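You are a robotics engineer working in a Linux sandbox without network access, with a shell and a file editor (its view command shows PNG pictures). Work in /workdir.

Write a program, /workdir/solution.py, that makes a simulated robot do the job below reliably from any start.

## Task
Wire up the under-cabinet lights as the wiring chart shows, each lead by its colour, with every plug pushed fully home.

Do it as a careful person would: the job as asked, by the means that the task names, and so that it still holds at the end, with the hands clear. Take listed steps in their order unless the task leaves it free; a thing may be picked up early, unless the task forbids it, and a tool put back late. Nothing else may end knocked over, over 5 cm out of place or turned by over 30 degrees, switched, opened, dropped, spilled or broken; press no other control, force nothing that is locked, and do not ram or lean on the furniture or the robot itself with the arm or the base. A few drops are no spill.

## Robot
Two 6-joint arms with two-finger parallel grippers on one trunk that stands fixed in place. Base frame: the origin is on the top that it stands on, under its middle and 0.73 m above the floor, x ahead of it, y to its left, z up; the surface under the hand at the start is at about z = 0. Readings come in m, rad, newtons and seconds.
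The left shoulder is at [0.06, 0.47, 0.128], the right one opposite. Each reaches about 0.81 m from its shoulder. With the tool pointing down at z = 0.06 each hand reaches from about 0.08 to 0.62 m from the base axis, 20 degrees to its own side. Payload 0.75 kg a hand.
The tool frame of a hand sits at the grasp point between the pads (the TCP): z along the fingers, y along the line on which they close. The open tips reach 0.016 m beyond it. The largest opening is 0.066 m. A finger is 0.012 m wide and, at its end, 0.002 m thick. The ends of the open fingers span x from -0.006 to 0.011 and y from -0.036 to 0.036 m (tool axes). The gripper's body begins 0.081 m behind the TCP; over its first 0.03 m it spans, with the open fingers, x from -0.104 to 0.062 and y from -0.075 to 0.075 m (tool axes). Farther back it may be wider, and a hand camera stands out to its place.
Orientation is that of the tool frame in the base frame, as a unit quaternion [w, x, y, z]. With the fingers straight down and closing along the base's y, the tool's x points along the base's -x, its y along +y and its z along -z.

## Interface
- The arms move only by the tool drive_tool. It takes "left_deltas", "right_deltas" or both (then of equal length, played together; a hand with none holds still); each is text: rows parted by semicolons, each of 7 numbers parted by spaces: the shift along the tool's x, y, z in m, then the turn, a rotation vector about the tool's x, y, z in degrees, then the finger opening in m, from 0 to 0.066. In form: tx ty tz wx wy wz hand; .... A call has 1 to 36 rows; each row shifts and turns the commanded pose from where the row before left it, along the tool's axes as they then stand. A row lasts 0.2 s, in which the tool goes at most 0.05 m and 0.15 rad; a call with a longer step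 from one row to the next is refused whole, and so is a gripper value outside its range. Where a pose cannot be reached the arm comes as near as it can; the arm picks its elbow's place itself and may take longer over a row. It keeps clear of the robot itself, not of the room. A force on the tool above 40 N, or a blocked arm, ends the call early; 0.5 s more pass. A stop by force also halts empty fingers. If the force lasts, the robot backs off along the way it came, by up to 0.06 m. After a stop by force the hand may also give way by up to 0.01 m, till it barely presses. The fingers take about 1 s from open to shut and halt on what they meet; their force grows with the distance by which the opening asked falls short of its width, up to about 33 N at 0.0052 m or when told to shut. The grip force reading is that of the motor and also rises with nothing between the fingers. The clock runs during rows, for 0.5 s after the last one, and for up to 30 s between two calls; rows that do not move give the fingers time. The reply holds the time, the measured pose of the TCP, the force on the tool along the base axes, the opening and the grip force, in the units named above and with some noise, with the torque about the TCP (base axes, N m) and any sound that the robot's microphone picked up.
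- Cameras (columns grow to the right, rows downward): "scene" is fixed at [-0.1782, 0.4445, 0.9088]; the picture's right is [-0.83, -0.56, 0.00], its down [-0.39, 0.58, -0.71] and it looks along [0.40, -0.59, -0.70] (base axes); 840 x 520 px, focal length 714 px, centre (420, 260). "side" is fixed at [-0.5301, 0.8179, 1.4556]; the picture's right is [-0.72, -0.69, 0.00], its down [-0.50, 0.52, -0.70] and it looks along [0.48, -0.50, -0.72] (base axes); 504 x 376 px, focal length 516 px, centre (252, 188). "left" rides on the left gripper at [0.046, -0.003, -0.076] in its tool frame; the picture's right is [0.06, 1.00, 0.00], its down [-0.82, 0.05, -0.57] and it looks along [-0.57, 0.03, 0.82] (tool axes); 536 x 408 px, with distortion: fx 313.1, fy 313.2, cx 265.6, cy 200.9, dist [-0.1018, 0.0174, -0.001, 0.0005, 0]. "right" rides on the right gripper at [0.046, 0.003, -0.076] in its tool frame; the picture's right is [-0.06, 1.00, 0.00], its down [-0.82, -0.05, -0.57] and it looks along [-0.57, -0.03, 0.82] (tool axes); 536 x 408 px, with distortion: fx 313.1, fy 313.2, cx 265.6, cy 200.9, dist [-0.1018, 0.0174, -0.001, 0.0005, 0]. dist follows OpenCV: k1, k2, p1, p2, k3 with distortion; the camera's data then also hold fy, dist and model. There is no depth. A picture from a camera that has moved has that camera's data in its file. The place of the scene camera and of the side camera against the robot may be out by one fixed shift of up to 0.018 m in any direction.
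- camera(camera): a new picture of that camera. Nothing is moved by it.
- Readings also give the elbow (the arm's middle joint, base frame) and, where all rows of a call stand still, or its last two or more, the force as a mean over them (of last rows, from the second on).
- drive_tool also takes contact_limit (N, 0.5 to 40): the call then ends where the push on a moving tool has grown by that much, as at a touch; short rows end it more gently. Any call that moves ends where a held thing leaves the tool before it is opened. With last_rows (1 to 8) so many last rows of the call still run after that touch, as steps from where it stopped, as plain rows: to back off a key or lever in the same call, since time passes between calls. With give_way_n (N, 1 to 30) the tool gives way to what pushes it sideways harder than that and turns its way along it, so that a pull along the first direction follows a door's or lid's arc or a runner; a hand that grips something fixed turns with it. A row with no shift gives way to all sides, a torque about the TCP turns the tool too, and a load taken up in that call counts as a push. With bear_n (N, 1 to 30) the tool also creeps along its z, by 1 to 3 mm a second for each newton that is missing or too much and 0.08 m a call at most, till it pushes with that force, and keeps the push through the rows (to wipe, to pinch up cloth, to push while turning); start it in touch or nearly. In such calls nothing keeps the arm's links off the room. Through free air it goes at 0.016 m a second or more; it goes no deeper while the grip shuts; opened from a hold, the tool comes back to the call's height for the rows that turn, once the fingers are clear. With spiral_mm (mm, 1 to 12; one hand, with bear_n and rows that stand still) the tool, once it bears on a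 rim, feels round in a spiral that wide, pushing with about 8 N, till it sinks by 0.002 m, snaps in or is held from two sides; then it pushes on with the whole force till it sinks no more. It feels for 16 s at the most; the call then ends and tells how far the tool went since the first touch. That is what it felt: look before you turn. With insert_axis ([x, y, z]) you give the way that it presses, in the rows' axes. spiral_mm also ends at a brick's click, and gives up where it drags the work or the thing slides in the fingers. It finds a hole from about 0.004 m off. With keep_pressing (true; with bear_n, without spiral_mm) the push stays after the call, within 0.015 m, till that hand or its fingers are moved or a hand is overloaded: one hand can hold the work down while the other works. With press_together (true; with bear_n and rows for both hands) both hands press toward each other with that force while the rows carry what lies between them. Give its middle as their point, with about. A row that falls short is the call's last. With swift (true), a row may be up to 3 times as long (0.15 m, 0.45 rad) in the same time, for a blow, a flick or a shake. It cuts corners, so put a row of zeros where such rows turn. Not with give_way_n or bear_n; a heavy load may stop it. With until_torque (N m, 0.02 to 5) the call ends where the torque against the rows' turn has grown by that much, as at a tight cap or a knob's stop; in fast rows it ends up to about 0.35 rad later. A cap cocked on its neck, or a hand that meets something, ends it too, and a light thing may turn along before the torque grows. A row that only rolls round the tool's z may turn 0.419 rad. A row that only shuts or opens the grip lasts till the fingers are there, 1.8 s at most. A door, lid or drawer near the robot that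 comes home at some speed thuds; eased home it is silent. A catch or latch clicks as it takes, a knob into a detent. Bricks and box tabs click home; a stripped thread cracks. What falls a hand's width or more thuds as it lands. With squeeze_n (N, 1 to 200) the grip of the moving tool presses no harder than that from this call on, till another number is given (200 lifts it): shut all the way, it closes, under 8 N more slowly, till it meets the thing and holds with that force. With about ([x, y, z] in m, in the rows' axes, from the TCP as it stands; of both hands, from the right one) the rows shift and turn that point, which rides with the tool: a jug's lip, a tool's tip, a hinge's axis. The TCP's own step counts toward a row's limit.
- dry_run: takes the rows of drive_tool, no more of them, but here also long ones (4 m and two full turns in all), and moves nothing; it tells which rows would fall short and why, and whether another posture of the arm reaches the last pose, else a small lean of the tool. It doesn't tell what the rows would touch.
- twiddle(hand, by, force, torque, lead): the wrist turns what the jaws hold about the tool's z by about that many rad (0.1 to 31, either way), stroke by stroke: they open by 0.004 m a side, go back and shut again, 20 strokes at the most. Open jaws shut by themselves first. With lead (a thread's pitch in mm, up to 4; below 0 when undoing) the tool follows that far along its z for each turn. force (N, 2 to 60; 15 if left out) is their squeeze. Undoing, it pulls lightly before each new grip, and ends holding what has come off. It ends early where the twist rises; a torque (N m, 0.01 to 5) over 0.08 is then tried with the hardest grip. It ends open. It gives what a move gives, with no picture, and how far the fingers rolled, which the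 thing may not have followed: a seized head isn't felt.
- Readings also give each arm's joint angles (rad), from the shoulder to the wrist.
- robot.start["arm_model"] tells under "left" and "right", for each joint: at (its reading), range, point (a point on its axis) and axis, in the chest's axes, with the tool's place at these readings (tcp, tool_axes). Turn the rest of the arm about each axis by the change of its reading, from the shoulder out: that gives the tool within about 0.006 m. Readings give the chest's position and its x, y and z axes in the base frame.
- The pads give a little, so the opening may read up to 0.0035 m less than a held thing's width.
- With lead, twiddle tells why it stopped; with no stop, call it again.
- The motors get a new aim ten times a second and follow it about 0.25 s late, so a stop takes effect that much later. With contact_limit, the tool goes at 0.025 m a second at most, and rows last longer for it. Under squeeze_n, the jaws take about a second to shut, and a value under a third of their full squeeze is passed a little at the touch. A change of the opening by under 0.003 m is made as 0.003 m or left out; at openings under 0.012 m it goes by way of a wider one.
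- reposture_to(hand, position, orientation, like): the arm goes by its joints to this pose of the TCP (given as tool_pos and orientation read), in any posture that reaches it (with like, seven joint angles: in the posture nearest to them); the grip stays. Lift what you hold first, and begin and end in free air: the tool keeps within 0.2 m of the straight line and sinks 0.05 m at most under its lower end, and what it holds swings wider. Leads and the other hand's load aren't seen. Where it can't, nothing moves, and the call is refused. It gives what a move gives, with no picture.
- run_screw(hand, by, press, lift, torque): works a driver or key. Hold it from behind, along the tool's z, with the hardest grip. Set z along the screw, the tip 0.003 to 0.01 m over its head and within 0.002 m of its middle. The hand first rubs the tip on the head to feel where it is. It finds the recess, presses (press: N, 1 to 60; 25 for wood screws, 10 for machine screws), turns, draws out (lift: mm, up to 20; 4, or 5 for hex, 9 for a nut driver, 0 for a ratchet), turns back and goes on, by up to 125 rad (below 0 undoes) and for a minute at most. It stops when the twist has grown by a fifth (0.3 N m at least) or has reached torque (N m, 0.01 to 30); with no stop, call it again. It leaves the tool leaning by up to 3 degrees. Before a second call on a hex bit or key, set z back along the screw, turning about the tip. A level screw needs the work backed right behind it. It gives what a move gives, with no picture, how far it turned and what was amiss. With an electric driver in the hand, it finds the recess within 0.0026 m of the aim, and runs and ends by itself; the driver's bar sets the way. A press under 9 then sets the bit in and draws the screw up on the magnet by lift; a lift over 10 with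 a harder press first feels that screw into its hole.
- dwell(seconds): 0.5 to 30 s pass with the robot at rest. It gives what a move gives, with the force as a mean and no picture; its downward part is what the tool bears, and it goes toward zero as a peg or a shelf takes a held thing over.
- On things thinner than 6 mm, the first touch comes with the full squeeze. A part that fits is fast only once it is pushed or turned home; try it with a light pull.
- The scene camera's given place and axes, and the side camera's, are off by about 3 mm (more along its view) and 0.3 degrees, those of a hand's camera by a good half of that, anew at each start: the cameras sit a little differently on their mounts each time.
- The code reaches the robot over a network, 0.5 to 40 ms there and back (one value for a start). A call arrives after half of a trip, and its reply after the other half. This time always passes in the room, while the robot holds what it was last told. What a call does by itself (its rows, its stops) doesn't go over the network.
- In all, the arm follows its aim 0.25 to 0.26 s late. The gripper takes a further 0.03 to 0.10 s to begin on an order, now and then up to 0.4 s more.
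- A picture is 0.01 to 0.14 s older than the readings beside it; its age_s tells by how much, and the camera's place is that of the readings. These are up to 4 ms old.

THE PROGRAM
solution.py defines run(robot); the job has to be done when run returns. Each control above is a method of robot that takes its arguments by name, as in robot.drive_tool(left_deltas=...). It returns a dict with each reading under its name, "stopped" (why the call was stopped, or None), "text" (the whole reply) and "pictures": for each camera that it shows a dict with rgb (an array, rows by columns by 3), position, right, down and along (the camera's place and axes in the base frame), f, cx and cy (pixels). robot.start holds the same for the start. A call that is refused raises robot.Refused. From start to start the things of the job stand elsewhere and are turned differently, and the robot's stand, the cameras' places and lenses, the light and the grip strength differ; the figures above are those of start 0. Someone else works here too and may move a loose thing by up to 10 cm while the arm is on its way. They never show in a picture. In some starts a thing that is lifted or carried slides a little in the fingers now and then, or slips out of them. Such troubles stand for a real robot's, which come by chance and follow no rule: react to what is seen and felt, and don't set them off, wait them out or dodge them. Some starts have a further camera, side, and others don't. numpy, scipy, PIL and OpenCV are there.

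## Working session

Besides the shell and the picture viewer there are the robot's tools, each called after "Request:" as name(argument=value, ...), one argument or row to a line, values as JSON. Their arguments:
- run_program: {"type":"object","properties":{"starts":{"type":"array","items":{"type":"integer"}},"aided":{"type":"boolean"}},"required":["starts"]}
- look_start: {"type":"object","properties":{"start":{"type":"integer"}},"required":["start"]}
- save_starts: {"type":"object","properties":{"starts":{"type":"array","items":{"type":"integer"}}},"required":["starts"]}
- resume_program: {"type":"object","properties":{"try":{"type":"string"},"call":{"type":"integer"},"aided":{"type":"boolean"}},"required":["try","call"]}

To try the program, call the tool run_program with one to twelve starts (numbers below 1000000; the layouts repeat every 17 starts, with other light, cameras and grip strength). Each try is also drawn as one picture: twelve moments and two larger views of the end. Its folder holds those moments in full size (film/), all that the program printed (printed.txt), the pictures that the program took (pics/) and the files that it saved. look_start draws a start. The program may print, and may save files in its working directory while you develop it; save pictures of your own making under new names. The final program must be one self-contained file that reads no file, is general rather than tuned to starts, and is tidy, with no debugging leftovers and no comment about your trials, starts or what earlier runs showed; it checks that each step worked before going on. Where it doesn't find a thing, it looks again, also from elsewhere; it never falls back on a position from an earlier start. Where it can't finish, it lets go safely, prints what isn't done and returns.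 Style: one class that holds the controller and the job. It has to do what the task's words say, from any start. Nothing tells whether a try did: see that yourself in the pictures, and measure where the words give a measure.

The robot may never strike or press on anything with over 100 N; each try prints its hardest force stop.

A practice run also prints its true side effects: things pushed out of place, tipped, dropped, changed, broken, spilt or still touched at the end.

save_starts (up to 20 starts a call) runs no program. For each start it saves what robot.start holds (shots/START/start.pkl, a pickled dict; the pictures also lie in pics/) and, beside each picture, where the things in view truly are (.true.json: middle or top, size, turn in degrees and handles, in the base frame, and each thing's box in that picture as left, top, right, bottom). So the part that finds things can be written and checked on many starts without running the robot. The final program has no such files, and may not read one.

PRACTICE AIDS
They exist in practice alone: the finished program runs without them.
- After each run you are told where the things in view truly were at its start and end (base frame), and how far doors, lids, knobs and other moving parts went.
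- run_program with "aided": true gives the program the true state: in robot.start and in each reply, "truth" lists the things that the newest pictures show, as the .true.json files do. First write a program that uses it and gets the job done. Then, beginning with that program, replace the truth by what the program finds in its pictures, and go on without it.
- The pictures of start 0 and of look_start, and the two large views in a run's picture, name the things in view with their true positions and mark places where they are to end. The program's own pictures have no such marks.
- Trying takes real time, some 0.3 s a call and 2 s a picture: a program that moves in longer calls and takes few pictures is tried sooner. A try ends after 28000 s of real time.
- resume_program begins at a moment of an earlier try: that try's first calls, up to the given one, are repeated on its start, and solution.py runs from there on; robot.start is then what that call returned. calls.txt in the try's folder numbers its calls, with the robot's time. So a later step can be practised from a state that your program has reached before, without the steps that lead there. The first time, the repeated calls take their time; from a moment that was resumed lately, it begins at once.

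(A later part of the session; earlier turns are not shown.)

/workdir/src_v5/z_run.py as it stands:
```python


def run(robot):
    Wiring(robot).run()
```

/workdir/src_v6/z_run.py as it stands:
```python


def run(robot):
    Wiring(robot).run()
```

```bash
cd /workdir && cat src/b_wtable.py src/c_control.py
```

```text
# ---------------------------------------------------------------- the table seen from above

CELL = 0.001
CORNER = np.array([-0.45, -0.42])
GRID = np.stack(np.meshgrid(CORNER[0] + CELL * np.arange(450), CORNER[1] + CELL * np.arange(920),
                            [HALF_WIDTH], indexing="ij"), -1)[:, :, 0]
# Places along a plug's body for the fingers, the best first.
PLACES = (-0.002, -0.005, 0.001, -0.008, 0.004)
NO_CLUTTER = dict.fromkeys(PLACES, (0, 0))
STRIDE = 0.004
RAIL_SHADOW = np.interp(GRID[..., 0], (-0.016, -0.004), (0, 0.25))


def cells(points):
    """Table points as (column, row) of the map."""
    return ((np.asarray(points)[..., :2] - CORNER) / CELL)[..., ::-1]


def table_map(view):
    """For each cell of the table: is it in view, which lead lies there, is it bare."""
    local = apply(inv(view.pose), GRID)
    pixels = project(view, local)
    eye = view.pose[:3, 3]
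    distance = np.linalg.norm(GRID - eye, axis=-1)
    shown = visible(view, pixels) & (np.abs(local[..., :2]).max(-1) < 1.1 * local[..., 2]) & (distance < 2.2 * eye[2])
    rgb = sample(view.rgb, pixels)
    usual = np.median(rgb[shown], axis=0) if shown.any() else np.array(TABLE, np.float32)
    ratio = rgb / usual
    plain = (shown & (np.ptp(ratio, axis=-1) < 0.12) & (np.abs(np.log(ratio.mean(-1) + 0.01)) < 0.3))[..., None]
    weighted = cv2.blur(np.dstack([ratio * plain, plain]).astype(np.float32), (51, 51))
    ratio /= (weighted[..., :3] + 0.02) / (weighted[..., 3:] + 0.02)
    red, green, blue = np.moveaxis(ratio, -1, 0)
    most, least = ratio.max(-1), ratio.min(-1)
    leads = {"red": ((red - np.maximum(green, blue)) / (most + 0.3) - 0.12) / 0.2,
             "blue": ((blue - np.maximum(red, green - 0.1)) / (most + 0.3) - 0.1) / 0.16,
             "yellow": ((np.minimum(red, green) - blue) / (most + 0.3) - 0.12) / 0.2,
             "white": (least - 1.1) / 0.2,
             "black": np.minimum((0.65 - RAIL_SHADOW - most) / 0.22, (0.22 - most + least) / 0.1)}
    leads = {colour: (np.clip(share, 0, 1) * shown).astype(np.float32) for colour, share in leads.items()}
    bare = shown & (sum(leads.values()) < 0.4) & (most - least < 0.2)
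    taken = np.minimum(sum(leads.values()) - leads["black"] * np.clip((most - 0.3) / 0.12, 0, 1), 1)
    return Record(shown=shown, leads=leads, bare=bare, taken=taken.astype(np.float32), eye=eye,
                  distance=np.where(shown, distance, np.inf))


def blank_map():
    blank = np.zeros(GRID.shape[:2], np.float32)
    return Record(leads={colour: blank.copy() for colour in CHART}, taken=blank + 0.03, distance=blank + np.inf)


def merge(known, table):
    """Enter into the known map what a new one shows from nearer."""
    nearer = table.distance < known.distance
    for old, new in [(known.taken, table.taken), (known.distance, table.distance),
                     *((known.leads[colour], table.leads[colour]) for colour in CHART)]:
        old[nearer] = new[nearer]


def cover(layer, frame, xs, ys):
    """The mean of a layer of the map over a rectangle in a frame."""
    points = np.stack(np.meshgrid(np.linspace(*xs, 18), np.linspace(*ys, 12), [0.0]), -1).reshape(-1, 3)
    return sample(layer, cells(apply(frame, points))).mean()


def plug_shadow(plug, eye, origin, size, parts=3):
    """A plug's shape on the map, in a square of cells, as seen from the eye."""
    shape = np.zeros((size, size), np.uint8)
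    for part in PLUG_PARTS[:parts]:
        points = apply(plug, part)
        flat = eye + (points - eye) * (eye[2] - HALF_WIDTH) / (eye[2] - points[:, 2:])
        outline = cv2.convexHull((cells(flat) - origin).astype(np.float32))
        cv2.fillConvexPoly(shape, (8 * outline).round().astype(np.int32), 1, shift=3)
    return shape


def axis_line(plug, first, last, origin, size):
    """A stretch of a plug's axis on the map, as weights that add up to one."""
    line = np.zeros((size, size), np.float32)
    ends = (cells(apply(plug, [(first, 0, 0), (last, 0, 0)])) - origin).round().astype(int)
    cv2.line(line, *map(tuple, ends.tolist()), 1.0)
    return line / line.sum()


def find_plugs(table, colour):
    """Loose plugs of a colour on the map, as records of pose and score."""
    half, slack, found = 48, 7, []
    others = sum(layer for name, layer in table.leads.items() if name != colour)
    known = table.shown * (1 - 0.7 * np.minimum(others, 1))
    cable = np.maximum(cv2.dilate(table.leads[colour], disc(2)), 0.4 * (1 - known))
    share, known, cable, shown, bare = (np.pad(layer, half + slack).astype(np.float32)
                                        for layer in (table.leads[colour], known, cable, table.shown, table.bare))
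    blobs = cv2.GaussianBlur(table.leads[colour], (0, 0), 4) - 0.7 * cv2.GaussianBlur(table.leads[colour], (0, 0), 14)
    for _ in range(8):
        row, column = np.unravel_index(blobs.argmax(), blobs.shape)
        if blobs[row, column] < 0.3:
            break
        window = np.s_[row:row + 2 * (half + slack) + 1, column:column + 2 * (half + slack) + 1]
        frame = (column - half, row - half), 2 * half + 1

        def attempt(yaw):
            plug = lying(*GRID[row, column, :2], yaw)
            shape = plug_shadow(plug, table.eye, *frame)
            around = cv2.dilate(shape, disc(6))
            way = axis_line(plug, -0.034, -0.021, *frame) - axis_line(plug, 0.023, 0.036, *frame)
            inside, near, area, direction = (
                cv2.matchTemplate(layer[window], np.float32(part), cv2.TM_CCORR)
                for layer, part in ((share, shape), (share, around), (known, shape), (cable, way)))
            overlap = inside / (0.7 * area + 0.3 * shape.sum() + near - inside)
            _, score, _, at = cv2.minMaxLoc(overlap + 0.2 * (direction - 1))
            return score, yaw, at, shape, around

        best = max(map(attempt, range(-180, 180, 15)), key=lambda entry: entry[0])
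        score, yaw, (right, down), shape, around = max(map(attempt, best[1] + np.arange(-9, 10, 3)),
                                                       key=lambda entry: entry[0])
        square = np.s_[row + down:row + down + len(shape), column + right:column + right + len(shape)]
        plug = lying(*(GRID[row, column, :2] + CELL * np.array([down - slack, right - slack])), yaw)
        cv2.circle(blobs, (int(column), int(row)), 9, 0, -1)
        in_view = shown[square][around > shape].mean()
        if score > 0.4 and in_view > 0.6 and bare[square][around > shape].mean() > 0.3 * in_view:
            found.append(Record(colour=colour, pose=plug, score=score * min(in_view + 0.1, 1),
                                clutter=clutter(table, plug, colour)))
        if score > 0.4:
            share[square] *= 1 - shape
            for along in (-0.012, 0.012):
                cv2.circle(blobs, cells(apply(plug, [along, 0, 0])).round().astype(int), 9, 0, -1)
    return found


def clutter(table, plug, colour):
    """For each place along a plug, how much cable lies beside it, and what else is in the fingers' way."""
    own = plug_shadow(plug, table.eye, (0, 0), GRID.shape[1], parts=2)[:len(GRID)]
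    others = table.taken * (1 - cv2.dilate(own, disc(2)))
    plugs = cv2.morphologyEx(others, cv2.MORPH_OPEN, disc(3))
    foreign = np.maximum(table.taken - table.leads[colour], 0)

    def beside(layer, along):
        return max(cover(layer, plug, (along - 0.009, along + 0.008), (side * 0.007, side * 0.016)) for side in (1, -1))

    return {along: (beside(others, along),
                    beside(plugs, along) + cover(foreign, plug, (along - 0.014, along + 0.008), (-0.006, 0.006)))
            for along in PLACES}


def trace_cable(layer, plug, length):
    """Frames along a plug's cable, a stride apart and facing the plug, as far as the map shows it."""
    layer = cv2.GaussianBlur(layer, (0, 0), 1)
    bends = np.radians(np.arange(-40, 41, 5))
    point, angle = apply(plug, [-TIP[0], 0, 0])[:2], np.radians(heading(plug)) + np.pi
    frames, unseen = [], 0
    while TIP[0] + STRIDE * len(frames) < length and unseen < 6:
        rays = np.column_stack([np.cos(angle + bends), np.sin(angle + bends)])
        scores = sample(layer, cells(point + STRIDE * np.arange(1, 4)[:, None, None] * rays)).mean(0) - 0.2 * bends ** 2
        best = scores.argmax() if scores.max() > 0.2 else len(bends) // 2
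        unseen = 0 if scores.max() > 0.2 else unseen + 1
        point, angle = point + STRIDE * rays[best], angle + bends[best]
        frames.append(lying(*point, np.degrees(angle) - 180))
    return frames[:len(frames) - unseen]


def cable_end(layer, twin, length):
    """Where a hidden plug must lie: just beyond the point of its cable that is farthest from its twin."""
    distance = np.linalg.norm(GRID[..., :2] - twin[:2, 3], axis=-1)
    thin = cv2.morphologyEx(layer, cv2.MORPH_TOPHAT, disc(5))
    cable = (cv2.blur(thin, (3, 3)) > 0.5) & (distance < length) & (GRID[..., 0] < -0.035)
    pieces, _ = ndimage.label(cv2.dilate(cable.astype(np.uint8), disc(6)))
    cable &= np.bincount(pieces[cable], minlength=pieces.max() + 1)[pieces] > 70
    if not cable.any():
        return None
    points = GRID[cable, :2]
    end = points[distance[cable].argmax()]
    outward = unit(end - points[np.linalg.norm(points - end, axis=1) < 0.02].mean(0))
    return lying(*(end + TIP[0] * outward), np.degrees(np.arctan2(outward[1], outward[0])))


def best_plugs(plugs, wanted):
    """The likeliest sightings, one for each place and no more of a colour than are wanted."""
    kept = []
    for plug in sorted(plugs, key=lambda plug: -plug.score):
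        same = [other for other in kept if other.colour == plug.colour]
        if (plug.score > 0.45 and len(same) < wanted[plug.colour]
                and all(apart(other.pose, plug.pose) > 0.018 for other in same)):
            kept.append(plug)
    return kept


# ---------------------------------------------------------------- the controller and the job

# An arm's calibration: the base's x, y, z and yaw in the rail's frame, the joints' fixed
# offsets, the camera's error on its mount and the joints' play, which changes as they move.
BASE, OFFSET, MOUNT, PLAY = slice(0, 4), slice(4, 10), slice(10, 16), slice(16, 22)
SPREAD = np.r_[0.02, 0.02, 0.002, np.radians([2.0, 0.7, 0.7, 0.7, 3.5, 3.5, 3.5]),
               0.002, 0.002, 0.002, np.radians([0.25] * 3), np.radians([0.3] * 6)]

# How far a plug may be from where it is expected: flat on the table, propped up by a cable, in the
# fingers and in its socket; and the poses from which to search for a propped or a slipped one.
LYING_SPREAD = np.r_[0.008, 0.008, 0.0012, np.radians([3.0, 3.0, 8.0])]
PROPPED_SPREAD = np.r_[0.006, 0.006, 0.012, np.radians([25.0, 20.0, 8.0])]
HELD_SPREAD = np.r_[0.003, 0.001, 0.002, np.radians([0.7, 3.0, 0.7])]
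SEATED_SPREAD = np.r_[0.004, 0.001, 0.0005, np.radians([2.0, 1.5, 3.0])]
PROPPED = [np.array([0, 0, z, roll, pitch, 0])
           for z, roll, pitch in product((0, 0.005, 0.011, 0.018, 0.026), (0, -0.5, 0.5), (0, -0.35, 0.35))]
SLIPPED = [np.array([x, 0, z, 0, pitch, 0])
           for x, z, pitch in product((0, -0.004, 0.004), (0, -0.004, 0.004), (0, -0.15, 0.15, -0.3, 0.3))]
# A carried lead has caught when the arm's soft first joint trails by so many rad, or at this force.
SNAG_LAG, SNAG_FORCE = 0.04, 28
# Where to look for loose plugs: x, y and how late to try the place.
STATIONS = ([(-0.19, y, 0.0) for y in np.linspace(-0.27, 0.33, 5)]
            + [(-0.11, y, 0.5) for y in (-0.28, -0.195, -0.045, 0.105, 0.255)]
            + [(-0.27, y, 0.8) for y in np.linspace(-0.1, 0.33, 4)] + [(-0.17, 0.41, 2.0)])
# Grasps of a plug, low or clear of a cable on the table, and grasps of a cable; each with its cost.
PLUG_GRASPS = [Record(hold=grasp(tilt, along, 0.0045 if high else 0.001), along=along, high=high,
                      cost=abs(tilt - 25) / 25 + 40 * abs(along - PLACES[0]))
               for tilt, along, high in product((25, 20, 30, 15, 35, 10, 40), PLACES, (False, True))]
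CABLE_GRASPS = [Record(hold=pose(turn("z", flip + skew)) @ grasp(tilt, 0, 0), along=0, high=False,
                       cost=abs(tilt) / 30 + abs(skew) / 40)
                for tilt, skew, flip in product((0, 15, -15, 30), (0, 25, -25), (0, 180))]
# How far the hand stays from what stands round it, and the cost of clutter from which a plug is first pulled clear.
MARGIN, CROWDED = 0.003, 1.6
# The long leads go in first, so that they are not dragged across the short ones once these hang from the rail.
ORDER = ["red", "yellow", "blue", "black", "white"]
MOST_STEPS, MOST_ROWS = 80, 36
# The farthest that a command may lie beyond the hand before the arm counts as blocked.
REACH_BEYOND = 0.057
# Turns about the pin, in rad, that keep a plug from jamming.
ROCKING = np.radians(1.8) * np.repeat([(0, 0, 0), (0, 0, 1), (0, 0, -1), (0, 1, 0), (0, -1, 0), (0, 0, 0)], 2, axis=0)


class Wiring:
    def __init__(self, robot):
        self.robot = robot
        self.now = robot.start
        self.arms = {name: self.make_arm(name) for name in ("right", "left")}
        self.working = self.arms["right"]
        self.filled, self.snapped, self.home = set(), set(), set()
        self.pushes = {socket: [] for socket in SOCKETS}
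        self.setbacks, self.draws = Counter(), Counter()
        self.tugged = False
        self.loose = []
        self.failures = []
        self.widths = [0.0109]
        self.table = blank_map()

    # ------------------------------------------------------------ the arms

    def make_arm(self, name):
        start = self.robot.start
        arm = Record(name=name, opening=OPEN, sag=np.zeros(6), calibrated=False, adrift=False, held=None,
                     chain=make_chain(start["arm_model"][name], np.array(start["chest position"])),
                     state=np.zeros(len(SPREAD)), covariance=np.diag(SPREAD ** 2))
        self.take_readings(arm)
        arm.command, arm.joints_at_look = arm.read, arm.joints
        view = make_view(start["pictures"][name])
        arm.mount = inv(arm.read) @ view.given
        arm.rest = tool_pose((0.32, np.sign(arm.chain.shoulder[1]) * 0.42, 0.3), 0, 0)
        self.measure_fingers(arm, view)
        return arm

    def take_readings(self, arm):
        w, x, y, z = self.now[arm.name + "_orientation"]
        arm.read = pose(Rotation.from_quat([x, y, z, w]).as_matrix(), self.now[arm.name + "_tool_pos"])
        arm.joints = np.array(self.now[arm.name + "_joint angles"])[JOINTS]
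        arm.force = np.array(self.now[arm.name + "_force"])
        arm.gap = self.now[arm.name + "_opening"]

    @staticmethod
    def base(state):
        return twist(np.r_[state[:3], 0, 0, state[3]])

    def tool(self, arm, state=None):
        """Where the hand truly is."""
        state = arm.state if state is None else state
        return (self.base(state) @ forward(arm.chain, arm.joints + state[OFFSET] + state[PLAY])
                @ inv(forward(arm.chain, arm.joints)) @ arm.read)

    def mount(self, arm, state=None):
        return arm.mount @ twist((arm.state if state is None else state)[MOUNT])

    def joints_for(self, arm, tool):
        """The joint readings at which the hand is truly at that pose."""
        return (backward(arm.chain, inv(self.base(arm.state)) @ tool)
                - arm.state[OFFSET] - arm.state[PLAY])

    @staticmethod
    def room(arm, joints):
        """How far the joints are from their stops, a straight elbow and a straight wrist."""
        low, high = arm.chain.range.T
        return min((joints - low).min(), (high - joints).min(), joints[2] - 0.3, joints[4] - 0.2)

    @staticmethod
    def deltas(arm, path):
        """The rows that take the arm's command along the path."""
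        steps = [untwist(inv(start) @ goal) for start, goal in zip([arm.command] + path, path)]
        rows = [" ".join("%.6f" % v for v in (*step[:3], *np.degrees(step[3:]), arm.opening)) for step in steps]
        return {arm.name + "_deltas": ";".join(rows)}

    def drive(self, arm, path, opening=None):
        """Command the poses of the path, one a row; gives why it was stopped, if it was."""
        arm.opening = arm.opening if opening is None else opening
        path = [row for start, goal in zip([arm.command] + path, path) for row in self.route(arm, start, goal, 0.048)]
        for first in range(0, len(path), MOST_ROWS):
            part = path[first:first + MOST_ROWS]
            self.now = self.robot.drive_tool(**self.deltas(arm, part))
            self.take_readings(arm)
            arm.command = part[-1]
            if "snap" in self.now["text"] and arm.held:
                self.note_snap(arm)
            if self.now["stopped"] or "out of reach" in self.now["text"]:
                arm.command, arm.adrift, self.tugged = arm.read, True, True
                return self.now["stopped"] or "the hand cannot get there"
        return None

    def restate_command(self, arm):
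        """After a stop the commanded pose is only roughly known; give it anew, as a whole pose."""
        arm.adrift = False
        x, y, z, w = Rotation.from_matrix(arm.command[:3, :3]).as_quat().tolist()
        self.now = self.robot.reposture_to(hand=arm.name, position=arm.command[:3, 3].tolist(),
                                           orientation=[w, x, y, z], like=list(self.now[arm.name + "_joint angles"]))
        self.take_readings(arm)

    def within_reach(self, arm, *tools):
        """Ask the robot whether the hand can go through these poses without meeting its body."""
        path = self.path_through(arm, tools, 0.04)[1:]
        rows = self.deltas(arm, path[::-(len(path) // MOST_ROWS + 1)][::-1])
        return "fall short" not in self.robot.dry_run(**rows)["text"]

    def route(self, arm, start, goal, step=0.04):
        """Rows from one commanded pose to another: straight if the arm allows, else by its joints."""
        limits = step, min(6 * step, 0.13)
        change = untwist(inv(start) @ goal)
        count = int((np.linalg.norm(change.reshape(2, 3), axis=1) / limits).max()) + 1
        if count == 1:
            return [goal]
        path = [start @ twist(change * k / count) for k in range(count + 1)]
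        joints = np.array([backward(arm.chain, target) for target in path])
        if (np.abs(np.diff(joints, axis=0)).max() < 0.3
                and all(self.room(arm, between) > -0.08 for between in joints[1:-1])):
            return path[1:]
        while True:
            path = [start] + [forward(arm.chain, between)
                              for between in np.linspace(joints[0], joints[-1], count + 1)[1:-1]] + [goal]
            steps = np.array([untwist(inv(a) @ b) for a, b in zip(path, path[1:])])
            if (np.linalg.norm(steps.reshape(-1, 2, 3), axis=2) <= limits).all():
                return path[1:]
            count += 1

    def path_through(self, arm, tools, step):
        """The poses, as the joints will read them, from the present one through the given ones."""
        path = [arm.read]
        for tool in tools:
            path += self.route(arm, path[-1], forward(arm.chain, self.joints_for(arm, tool)), step)
        return path

    def follow(self, arm, path, opening=None, free=True):
        """Go along a path, each joint's command leading it by what its sag and friction take."""
        path = path[1:-1] + self.route(arm, path[-2], path[-1], 0.012)
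        passed = backward(arm.chain, arm.read)
        sides = np.clip((backward(arm.chain, arm.command) - passed - arm.sag) / FRICTION, -1, 1)
        commands = []
        for target in path:
            joints = backward(arm.chain, target)
            moving = np.abs(joints - passed) > 0.001
            sides, passed = np.where(moving, np.sign(joints - passed), sides), np.where(moving, joints, passed)
            commands.append(forward(arm.chain, joints + arm.sag + sides * FRICTION))
        stopped = self.drive(arm, commands + commands[-1:], opening)
        if stopped:
            raise RuntimeError(stopped)
        if free:
            short = np.clip(joints - backward(arm.chain, arm.read), -0.015, 0.015)
            arm.sag = np.clip(arm.sag + 0.6 * short, -0.035, 0.035)

    def move(self, arm, *tools, opening=None, step=0.04, free=True):
        self.follow(arm, self.path_through(arm, tools, step), opening, free)

    def settle(self, arm, tool, tolerance, opening=None):
        """Move gently to a pose, and again while the hand is off it by more than the tolerance."""
        for _ in range(3):
            self.move(arm, tool, opening=opening, step=0.008)
            if np.linalg.norm((self.tool(arm) - tool)[:3, 3]) < tolerance:
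                break

    def haul(self, arm, *tools):
        """Move a held lead in short stretches, giving way if it catches; tells whether it got there."""
        path = self.path_through(arm, tools, 0.02 if self.filled else 0.035)
        for stretch in range(1, len(path)):
            self.follow(arm, [arm.read, path[stretch]])
            lag = backward(arm.chain, arm.command) - arm.joints
            if abs(lag[0]) > SNAG_LAG or np.linalg.norm(arm.force) > SNAG_FORCE:
                arm.sag[0], self.tugged = 0, True
                self.follow(arm, [arm.read, path[max(stretch - 3, 0)]], free=False)
                return False
        return True

    def grip(self, arm, opening):
        self.drive(arm, [arm.command] * 2, opening)

    def travel(self, arm, goal, opening=None):
        """Take the empty hand to a pose, high enough to pass over the devices and the leads."""
        if arm.adrift and self.tool(arm)[2, 3] > 0.055:
            # A cable that has caught round a finger falls off when the hand opens at rest.
            self.grip(arm, OPEN)
        ends = [withdrawn(tool, 0.09 - tool[2, 3]) for tool in (self.tool(arm), goal) if tool[2, 3] < 0.08]
        self.move(arm, *ends, goal, opening=opening)
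        if arm.adrift and goal[2, 3] > 0.1:
            self.restate_command(arm)

    def park(self, arm):
        self.travel(arm, self.base(arm.state) @ arm.rest, OPEN)

    def use(self, name):
        """Make an arm the working one, with the other out of its way."""
        arm = self.arms[name]
        if self.working is not arm:
            self.park(self.working)
            if not arm.calibrated:
                arm.state[BASE] = self.working.state[BASE]
            self.working = arm
            self.park(arm)
        if not arm.calibrated and not self.calibrate(arm):
            raise RuntimeError("the %s hand's camera does not see the rail" % name)
        return arm

    # ------------------------------------------------------------ looking

    def find_rail(self):
        """Find the rail in the fixed cameras' pictures, or else from the right hand."""
        arm = self.working
        self.park(self.arms["left"])
        pictures = [picture for name, picture in self.robot.start["pictures"].items() if name not in self.arms]
        for y in (-0.2, -0.05, -0.35, None):
            found = [find_rail_on_table(make_view(picture)) for picture in pictures]
            for rail, _ in sorted(found, key=lambda result: -result[1]):
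                for each in self.arms.values():
                    each.state[BASE] = np.r_[inv(rail)[:3, 3], -np.radians(heading(rail))]
                if self.calibrate(arm):
                    return True
            if y is not None:
                self.move(arm, self.base(arm.state) @ tool_pose((0.28, y, 0.3), 0, 5))
                pictures = [self.robot.camera(camera=arm.name)["pictures"][arm.name]]
        raise RuntimeError("the rail with the sockets is not in view")

    def calibrate(self, arm):
        """Look at the rail from three places; tells whether it was seen."""
        first, second, close = (-0.1, 0.14, 0.03) if arm.name == "right" else (0.32, 0.22, 0.26)
        for y in (first, second):
            self.move(arm, tool_pose((-0.08, y, 0.22), 0, 20), opening=OPEN)
            self.look(arm)
        if arm.calibrated:
            self.move(arm, tool_pose((-0.07, close, 0.11), 0, 35))
            self.look(arm)
        return arm.calibrated

    def measure_fingers(self, arm, view):
        """Learn from the fingers' edges how the camera sits on the hand."""
        result = fit(view, lambda state: inv(self.mount(arm, state)), arm.state, arm.covariance,
                     lambda seen, reach: match_fingers(view, seen, reach, arm.gap), (24, 12, 6, 4, 3))
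        arm.fingers_known = result.share > 0.75
        if arm.fingers_known:
            arm.state, arm.covariance = result.state, result.covariance

    def look(self, arm):
        """A picture from the hand; what it shows of the rail corrects the arm's calibration."""
        view = make_view(self.robot.camera(camera=arm.name)["pictures"][arm.name])
        arm.read = view.given @ inv(arm.mount)
        if not arm.fingers_known:
            self.measure_fingers(arm, view)
        if arm.held:
            self.measure_held(arm, view)
        fingers = view.hidden = finger_mask(view, self.mount(arm), arm.gap, 3 if arm.fingers_known else 20)
        kept = np.ones(len(SPREAD))
        kept[PLAY] = 0.9 * np.exp(-np.abs(arm.joints - arm.joints_at_look).max() / 0.2)
        arm.joints_at_look = arm.joints
        arm.state = kept * arm.state
        arm.covariance = np.outer(kept, kept) * arm.covariance + np.diag((1 - kept ** 2) * SPREAD ** 2)

        def model(state):
            return inv(self.tool(arm, state) @ self.mount(arm, state))

        def matcher(seen, reach):
            return match_rail(view, seen, reach, [name for name in SOCKETS if name not in self.filled])

        for socket in self.filled:
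            hide_plug(view, model(arm.state) @ seated(socket), 3)
        if arm.held:
            hide_plug(view, inv(self.mount(arm)) @ arm.held.pose, 2)
        start, reaches = None, (8, 4, 2)
        if not arm.calibrated:
            rough, _ = aim_at_rail(view, model(arm.state), 12)
            start, reaches = state_for(model, rough, arm.state, arm.covariance), (14, 10, 8, 6, 4, 2)
        result = fit(view, model, arm.state, arm.covariance, matcher, reaches, start)
        view.located = result.share > (0.35 if arm.calibrated else 0.6) and result.support > 12 and result.surprise < 7
        if view.located:
            arm.state, arm.covariance, arm.calibrated = result.state, result.covariance, True
        view.pose, view.hidden = inv(model(arm.state)), fingers
        return view

    def measure_held(self, arm, view):
        """See how the plug sits in the fingers; a poor match leaves what is known as it is."""
        held = arm.held
        searches = [([untwist(inv(held.gripped) @ held.pose)], HELD_SPREAD, (8, 5, 3, 2), 22),
                    (SLIPPED, 2 * HELD_SPREAD, (8, 5, 3, 2), 38)]
        if held.colour == "black":
            # It is as dark as the fingers and the devices, so it is searched for only against the table.
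            view.hidden = finger_mask(view, self.mount(arm), arm.gap, 0)
            if apply(self.tool(arm) @ held.pose, TIP)[0] > -0.04:
                searches = [(searches[0][0], HELD_SPREAD, (5, 3, 2), 22)]
        for starts, spread, reaches, least in searches:
            result = fit_plug(view, inv(self.mount(arm)) @ held.gripped, held.colour, spread, reaches, starts)
            if result.share > 0.78 and result.support > least or result.support > 80 and starts is SLIPPED:
                held.pose = held.gripped @ twist(result.state)
                return

    def look_down(self, spot, distance):
        """Map the table round a spot from above, with whichever hand gets there."""
        for arm in (self.working, *self.arms.values()):
            if self.viewpoint(arm, spot, distance) is not None:
                self.use(arm.name)
                self.travel(arm, self.viewpoint(arm, spot, distance), OPEN)
                break
        view = self.look(self.working)
        for socket in self.filled:
            hide_plug(view, inv(view.pose) @ seated(socket), 2)
        table = table_map(view)
        merge(self.table, table)
        return table

    def viewpoint(self, arm, spot, distance):
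        """A pose over a spot of the table, leaning toward the shoulder no more than reach demands."""
        spot = np.r_[np.clip(spot[:2], (-0.33, -0.28), (-0.06, 0.42)), 0.0]
        outward = spot[:2] - apply(self.base(arm.state), arm.chain.shoulder)[:2]
        spot[:2] += unit(outward) * max(0.22 - np.linalg.norm(outward), 0)
        axis = unit(np.cross(np.r_[outward, 0], [0, 0, 1]))
        for lean in np.radians(np.arange(0, 46, 5)):
            tool = twist(np.r_[spot, lean * axis]) @ tool_pose((0, 0, distance), 0, -10)
            if self.room(arm, self.joints_for(arm, tool)) > 0.15:
                return tool
        return None
```

```bash
cd /workdir && cat src/d_job.py src/z_run.py | head -330
```

```text
    def survey(self):
        """Find the loose plugs, looking first where they were last seen."""
        wanted = {colour: len(self.free_sockets(colour)) for colour in CHART}
        stations, found, self.table = list(STATIONS), [], blank_map()
        while stations:
            sure = [plug for plug in found if plug.score > 0.65 or not self.failures_at(plug)
                    and any(old.colour == plug.colour and apart(old.pose, plug.pose) < 0.006 for old in self.loose)]
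            missing = [colour for colour in CHART if sum(plug.colour == colour for plug in sure) < wanted[colour]]
            if not missing:
                break
            clues = [old.pose[1, 3] for old in self.loose if old.colour in missing
                     and not any(apart(old.pose, plug.pose) < 0.02 for plug in sure)]
            here = self.tool(self.working)[1, 3]
            station = min(stations, key=lambda s: s[2] + 0.2 * abs(s[1] - here)
                          + min((abs(s[1] - y) for y in clues), default=0))
            stations.remove(station)
            table = self.look_down(station, 0.18)
            found = best_plugs(found + [plug for colour in missing for plug in find_plugs(table, colour)
                                        if gap_to(plug.pose[None, :3, 3], self.fixtures()) > MARGIN], wanted)
        self.loose = found

    def look_closely(self, plug):
        """See a plug from straight above, and what lies beside it."""
        for shift in ((0, 0), (-0.025, 0.025), (-0.025, -0.025)):
            table = self.look_down(plug.pose[:2, 3] + shift, 0.11)
            near = [other for other in find_plugs(table, plug.colour) if apart(other.pose, plug.pose) < 0.025]
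            if near:
                best = max(near, key=lambda other: other.score)
                if best.score > plug.score - 0.1 or apart(best.pose, plug.pose) < 0.005:
                    plug.pose, plug.clutter = best.pose, best.clutter
                    return
        raise RuntimeError("the %s plug is no longer where it was" % plug.colour)

    def follow_cable(self, plug, length):
        """Trace a plug's cable for that length, looking along it as far as is needed."""
        cable = []
        for _ in range(5):
            traced = trace_cable(self.table.leads[plug.colour], plug.pose, length)
            if cable and len(traced) <= len(cable):
                break
            cable = traced or [plug.pose]
            self.look_down(cable[-1][:2, 3], 0.13)
        return traced

    # ------------------------------------------------------------ planning

    def free_sockets(self, colour):
        return [socket for socket in CHART[colour] if socket not in self.filled]

    def failures_at(self, plug):
        return sum(apart(plug.pose, failure) < 0.02 for failure in self.failures)

    def strain(self, arm, tool):
        """A cost that grows as a pose, or the way to it, nears the end of the arm's reach."""
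        room = min(self.room(arm, self.joints_for(arm, each)) for each in (tool, withdrawn(tool, 0.07)))
        return 4 * max(0.3 - room, 0) if room > 0.04 else np.inf

    def nearness(self, frame):
        """A cost that grows as a place nears the foot of an arm, where the hand has no room."""
        shoulders = apply(self.base(self.working.state), [arm.chain.shoulder for arm in self.arms.values()])
        return 15 * max(0.19 - np.linalg.norm(shoulders[:, :2] - frame[:2, 3], axis=1).min(), 0)

    def fixtures(self):
        """The boxes of what stands round the leads, the robot's own feet included."""
        places = [np.zeros(2)] + [arm.chain.shoulder[:2] for arm in self.arms.values()]
        feet = [apply(self.base(self.working.state), [*place, 0]) for place in places]
        return [*SURROUNDINGS, *(part[:2] for part in RAIL_PARTS),
                *(foot + [(-half, -half, 0), (half, half, top)]
                  for foot in feet for half, top in ((0.1, 0.02), (0.07, 0.3)))]

    def way_for(self, thing, target, grasps, arm_costs):
        """The best arm and grasp to take a thing to a pose; it has no arm if there is no way."""
        boxes = self.fixtures() + [plug_box(socket) for socket in self.filled if apart(seated(socket), target) > 0.001]
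        best = Record(cost=np.inf, crowding=np.inf, arm=None)
        hanging = any(abs(SOCKETS[socket][1] - thing.pose[1, 3]) < 0.035 for socket in self.filled)
        for name, option in product(arm_costs, grasps):
            arm, (beside, blocked) = self.arms[name], thing.clutter[option.along]
            over = option.high and not (hanging and thing.pose[0, 3] > -0.1)
            crowding = 12 * blocked + (3 if over else 12) * beside + 0.6 * option.high
            cost = option.cost + crowding + arm_costs[name] + 0.5 * (arm is not self.working)
            if cost >= best.cost:
                continue
            ends = astride(thing.pose, option.hold), target @ option.hold
            cost += sum(self.strain(arm, end) for end in ends)
            if cost < best.cost and all(gap_to(apply(withdrawn(end, by), HAND), boxes) > MARGIN
                                        for end, by in product(ends, (0, 0.03, 0.06))):
                best = Record(cost=cost, crowding=crowding, arm=arm, hold=option.hold, start=ends[0], end=ends[1])
        return best

    def way_to_socket(self, plug, socket, arms=("right", "left")):
        """An arm pushes the better, the less it has to reach sideways; one that has failed comes later."""
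        aside = {name: SOCKETS[socket][1] - apply(self.base(self.arms[name].state), self.arms[name].chain.shoulder)[1]
                 for name in arms}
        return self.way_for(plug, seated(socket), PLUG_GRASPS, {
            name: 10 * max(abs(aside[name]) - 0.35, 0) + self.pushes[socket].count(name) for name in arms})

    def free_spots(self, plugs):
        """Places to pull one plug to, or both plugs of a lead, each with its cost."""
        colour, width = plugs[0].colour, 0.025 * len(plugs)
        middle = np.mean([plug.pose for plug in plugs], axis=0)
        others = np.maximum(self.table.taken - self.table.leads[colour], 0)
        earlier = self.order()[:self.order().index(colour)]
        for x, y in product(np.arange(-0.1, -0.25, -0.015), middle[1, 3] + np.arange(-0.12, 0.13, 0.03)):
            spot, back = lying(x, y, 0), middle[0, 3] - x
            if apart(spot, middle) > 0.04 and (back > 0.02 or len(plugs) == 1) and abs(y - 0.04) < 0.34:
                yield (4 * abs(back) + 8 * abs(y - middle[1, 3]) + 2 * (back <= 0.02)
                       + 15 * cover(others, spot, (-0.04, 0.03), (-width, width))
                       + sum(apart(spot, other.pose) < width + 0.015 for other in self.loose)
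                       + sum(in_loop((x, y + side * (width - 0.025)), lead, 0.04)
                             for side in (1, -1) for lead in earlier)), spot[:3, 3], spot[:3, 3] - middle[:3, 3]

    def way_to_draw(self, plugs, cable, ideal):
        """Where to take a cable, about that far along it, and where to pull it so that its plugs come to lie free."""
        colour = plugs[0].colour
        anchors = [seated(socket) for socket in CHART[colour] if socket in self.filled]
        others = np.maximum(self.table.taken - self.table.leads[colour], 0)
        grips, options = [], []
        for index, frame in list(enumerate(cable))[2::2]:
            length = TIP[0] + STRIDE * (index + 1)
            around = (max(cover(self.table.taken, frame, (-0.009, 0.009), (side * 0.006, side * 0.018))
                          for side in (1, -1)), cover(others, frame, (-0.009, 0.009), (-0.006, 0.006)))
            grip = Record(pose=frame, length=length, clutter={0: around})
            grip.cost = 25 * abs(length - ideal) + 12 * sum(around) + self.nearness(frame) + 2 * self.failures_at(grip)
            grips.append(grip)
        grips.sort(key=lambda grip: grip.cost)
        for grip, (cost, spot, shift) in product(grips[:6], self.free_spots(plugs)):
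            outward = unit(unit(shift) - [shift[0] < -0.02, 0, 0])
            target = pose(grip.pose[:3, :3], spot + (grip.length - 0.008) * outward)
            if all(apart(target, anchor) < 0.85 * (LEAD_LENGTH[colour] - grip.length) for anchor in anchors):
                options.append((grip.cost + cost + self.nearness(target), grip, target))
        for _, grip, target in sorted(options, key=lambda option: option[0])[:80]:
            way = self.way_for(grip, target, CABLE_GRASPS, dict.fromkeys(self.arms, 0))
            way.lift = [0, 0, 0.04 if len(plugs) == 2 else 0.015]
            if way.cost < way.crowding + 2.5 and (way.arm is not self.working or self.within_reach(
                    way.arm, withdrawn(way.start, 0.04), shifted(way.start, [0, 0, -0.002]),
                    shifted(way.start, way.lift), shifted(way.end, way.lift), way.end)):
                return way
        return None

    def order(self):
        """The leads in the order in which they are to be plugged in."""
        def rank(colour):
            setbacks = self.setbacks[colour] // 4 + all(plug.colour != colour for plug in self.loose)
            return bool(self.free_sockets(colour)), setbacks, len(self.free_sockets(colour)), ORDER.index(colour)

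        return sorted(CHART, key=rank)

    def choose(self):
        """The loose plug to take next, and its socket; a plug is not taken past its twin."""
        for colour in self.order():
            plugs = sorted((plug for plug in self.loose if plug.colour == colour), key=lambda plug: -plug.pose[1, 3])
            if len(plugs) == 2:
                options = [(apart(plug.pose, seated(socket)) + 0.1 * self.failures_at(plug) + self.nearness(plug.pose)
                            + 10 * max(0.05 - side * (SOCKETS[socket][1] - twin.pose[1, 3]), 0), plug, socket)
                           for plug, twin, socket, side in zip(plugs, plugs[::-1], CHART[colour], (1, -1))]
            else:
                options = [(apart(plug.pose, seated(socket)), plug, socket)
                           for plug, socket in product(plugs, self.free_sockets(colour))]
            if options:
                return min(options, key=lambda option: option[0])[1:]
        return None, None

    def hidden_plug(self):
        """A loose plug that is out of sight, placed by its cable."""
        for colour in sorted(CHART, key=lambda colour: self.setbacks[colour]):
            twins = [seated(socket) for socket in CHART[colour] if socket in self.filled]
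            if len(twins) < 2:
                end = cable_end(self.table.leads[colour], (twins or [lying(-0.2, 0, 0)])[0], 0.5 - 0.2 * len(twins))
                if end is not None:
                    return Record(colour=colour, pose=end)
        raise RuntimeError("no loose plug is in view")

    def in_the_way(self, colour):
        """The plugs of a loose lead over which this one would come to hang, or its own if it may be trapped."""
        plugs = sorted(self.loose, key=lambda plug: plug.pose[1, 3])
        wired = [lead for lead in CHART if not self.free_sockets(lead)]
        for plug in plugs:
            loops = [(lead, -0.01) for lead in wired] if plug.colour == colour else [(colour, 0.025)]
            if (any(in_loop(plug.pose[:2, 3], *loop) for loop in loops)
                    and len(self.free_sockets(plug.colour)) == 2 and self.draws[plug.colour, colour] < 2):
                self.draws[plug.colour, colour] += 1
                return [other for other in plugs if other.colour == plug.colour]
        return None

    # ------------------------------------------------------------ handling a lead

    def pinch_cable(self, arm, tool):
        """Feel down to the table astride a cable, and shut the fingers on it."""
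        self.travel(arm, withdrawn(tool, 0.04), 0.03)
        for deepest in (-0.005, -0.009):
            self.settle(arm, shifted(tool, [0, 0, 0.012]), 0.003, 0.03)
            self.move(arm, shifted(tool, [0, 0, 0.006]), step=0.003)
            free = arm.force[2]
            for height in np.arange(0.0045, deepest, -0.0015):
                self.move(arm, shifted(tool, [0, 0, height]), free=False)
                if arm.force[2] > free + 6:
                    break
            self.grip(arm, 0)
            if arm.gap > 0.0008:
                return
            self.grip(arm, 0.03)
        self.move(arm, withdrawn(tool, 0.04))
        raise RuntimeError("the fingers have missed the cable")

    def draw_clear(self, *plugs):
        """Pull a plug to a free place by its cable, or both by the lead's middle; tells whether that was possible."""
        ideal = LEAD_LENGTH[plugs[0].colour] / 2 if len(plugs) == 2 else 0.06
        way = self.way_to_draw(plugs, self.follow_cable(plugs[0], ideal + 0.05), ideal)
        if way is None:
            return False
        arm = self.use(way.arm.name)
        self.failures.append(way.start)
        self.pinch_cable(arm, way.start)
        if self.haul(arm, shifted(way.start, way.lift), shifted(way.end, way.lift)):
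            self.failures.pop()
        self.move(arm, shifted(self.tool(arm), [0, 0, way.end[2, 3] + 0.008 - self.tool(arm)[2, 3]]), step=0.012)
        self.release(arm)
        self.grip(arm, OPEN)
        return True

    def measure_lying(self, arm, plug, first):
        """Correct a loose plug's pose from a new picture; at first it may be far off, or propped up."""
        view = self.look(arm)
        seen = inv(view.pose) @ plug.pose
        result = fit_plug(view, seen, plug.colour, LYING_SPREAD, (8, 4, 2))
        if first or result.share < 0.6:
            result = fit_plug(view, seen, plug.colour, LYING_SPREAD, (20, 14, 10, 6, 4, 2))
            propped = fit_plug(view, seen, plug.colour, PROPPED_SPREAD, (12, 8, 5, 3, 2), PROPPED)
            if propped.share > 0.7 and propped.merit > result.merit + 3:
                result = propped
        if result.share < 0.45 or result.support < 25:
            raise RuntimeError("the %s plug is not under the hand" % plug.colour)
        plug.pose = plug.pose @ twist(result.state)
        ray = plug.pose[:3, 3] - view.pose[:3, 3]
        plug.pose = shifted(plug.pose, ray / ray[2] * max(-0.001 - apply(plug.pose, PLUG_PARTS[0])[:, 2].min(), 0))

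    def close_on(self, arm, plug, hold):
        """Shut the fingers on a plug and nothing else, and note where it must then sit in them."""
        self.grip(arm, 0)
        if arm.gap < 0.008:
            raise RuntimeError("the fingers have missed the %s plug" % plug.colour)
        self.widths.append(arm.gap)
        if arm.gap > min(np.median(self.widths) + 0.00035, 0.0128):
            raise RuntimeError("the fingers hold more than the %s plug" % plug.colour)
        miss = untwist(hold @ inv(self.tool(arm)) @ upright(plug.pose)) * [1, 0, 1, 0, 1, 0]
        arm.held = Record(colour=plug.colour, gripped=inv(hold) @ twist(miss), pose=inv(hold) @ twist(miss))

    def pick(self, arm, plug, socket, way):
        """Take a loose plug from the sides, and lift it."""
        self.travel(arm, withdrawn(way.start, 0.045), 0.04)
        self.measure_lying(arm, plug, True)
        way = self.way_to_socket(plug, socket, [arm.name])
        if way.arm is None:
            raise RuntimeError("the %s plug cannot be reached" % plug.colour)
        for _ in range(3):
            self.move(arm, withdrawn(astride(plug.pose, way.hold), 0.02), opening=NARROW, step=0.01)
            self.measure_lying(arm, plug, False)
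            if np.linalg.norm((withdrawn(astride(plug.pose, way.hold), 0.02) - self.tool(arm))[:3, 3]) < 0.003:
                break
        self.settle(arm, astride(plug.pose, way.hold), 0.002)
        self.close_on(arm, plug, way.hold)
        tip = apply(plug.pose, TIP)
        if any(abs(SOCKETS[other][1] - tip[1]) < 0.03 for other in self.filled) and tip[0] > -0.045:
            self.move(arm, shifted(self.tool(arm), [-0.045 - tip[0], 0, 0.004]), step=0.01, free=False)
        self.move(arm, withdrawn(self.tool(arm), 0.035), step=0.01)
        self.look_at_held(arm)

    def look_at_held(self, arm):
        """Check that the plug is still well in the fingers, and see where it is."""
        if arm.gap < 0.008:
            raise RuntimeError("the %s plug has slipped out of the fingers" % arm.held.colour)
        self.look(arm)
        if arm.gap > 0.0128 or not 3 < np.degrees(np.arcsin(arm.held.pose[2, 0])) < 50:
            raise RuntimeError("the %s plug has turned in the fingers" % arm.held.colour)

    def carry(self, arm, target):
        """Take the held plug over the leads, to above and before the target; tells whether it got there."""
        return self.haul(arm, *(pose(end[:3, :3], (min(end[0, 3], -0.055), end[1, 3], 0.055)) @ inv(arm.held.pose)
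                                for end in (self.tool(arm) @ arm.held.pose, target)))

    def release(self, arm):
        arm.held = None
        self.grip(arm, float(np.clip(arm.gap + 0.013, NARROW, OPEN)))
        self.move(arm, withdrawn(self.tool(arm), 0.045), step=0.012)

    def tip(self, arm, socket):
        """Where the held plug's pin ends, from the socket's mouth."""
        return apply(self.tool(arm) @ arm.held.pose, TIP) - SOCKETS[socket]

    def holding(self, arm, socket, depth, aside):
        """The hand's pose with the held plug's pin that deep in the socket."""
        return shifted(seated(socket, depth), np.r_[0, aside]) @ inv(arm.held.pose)

    def pressing(self, arm, tool, force):
        """The command with which the hand, at that pose, slides on and pushes straight toward the rail."""
        pin = apply(arm.held.pose, TIP)
        joints = self.joints_for(arm, tool)
        lag = arm.sag + FRICTION * np.sign(self.joints_for(arm, shifted(tool, (0.002, 0, 0))) - joints)
        lever = jacobian(lambda at: apply(self.base(arm.state) @ forward(arm.chain, at + arm.state[OFFSET]), pin),
                         joints)[0]
        strain = force * lever / STIFFNESS
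        while True:
            command = forward(arm.chain, joints + lag + strain)
            if np.linalg.norm((command - arm.read)[:3, 3]) < REACH_BEYOND or np.abs(strain).max() < 0.001:
                return command
            strain[np.abs(strain).argmax()] *= 0.97

    def line_up(self, arm, socket, aside):
        """Bring the pin to just before the socket's mouth; tells whether it is there."""
        for depth, tolerance in ((-0.02, 0.01), (-0.009, 0.003), (-0.003, 0.0012)):
            for _ in range(6):
                self.move(arm, self.holding(arm, socket, depth, aside), step=-0.7 * depth + 0.002)
                self.look_at_held(arm)
                miss = np.linalg.norm(self.tip(arm, socket)[1:] - aside)
                if miss < tolerance:
                    break
        return miss < 0.004

    def note_snap(self, arm):
        """A snap was heard: the held plug has gone home."""
        for socket in CHART[arm.held.colour]:
            if np.linalg.norm(self.tip(arm, socket)) < 0.025:
                for known in (self.filled, self.snapped, self.home):
                    known.add(socket)

    def push(self, arm, socket, aside=(0, 0)):
        """Push harder and harder, rocking the plug, till it has missed, or once more after it has snapped home."""
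        trim = np.zeros(3)
        for force in range(4, 34, 3):
```

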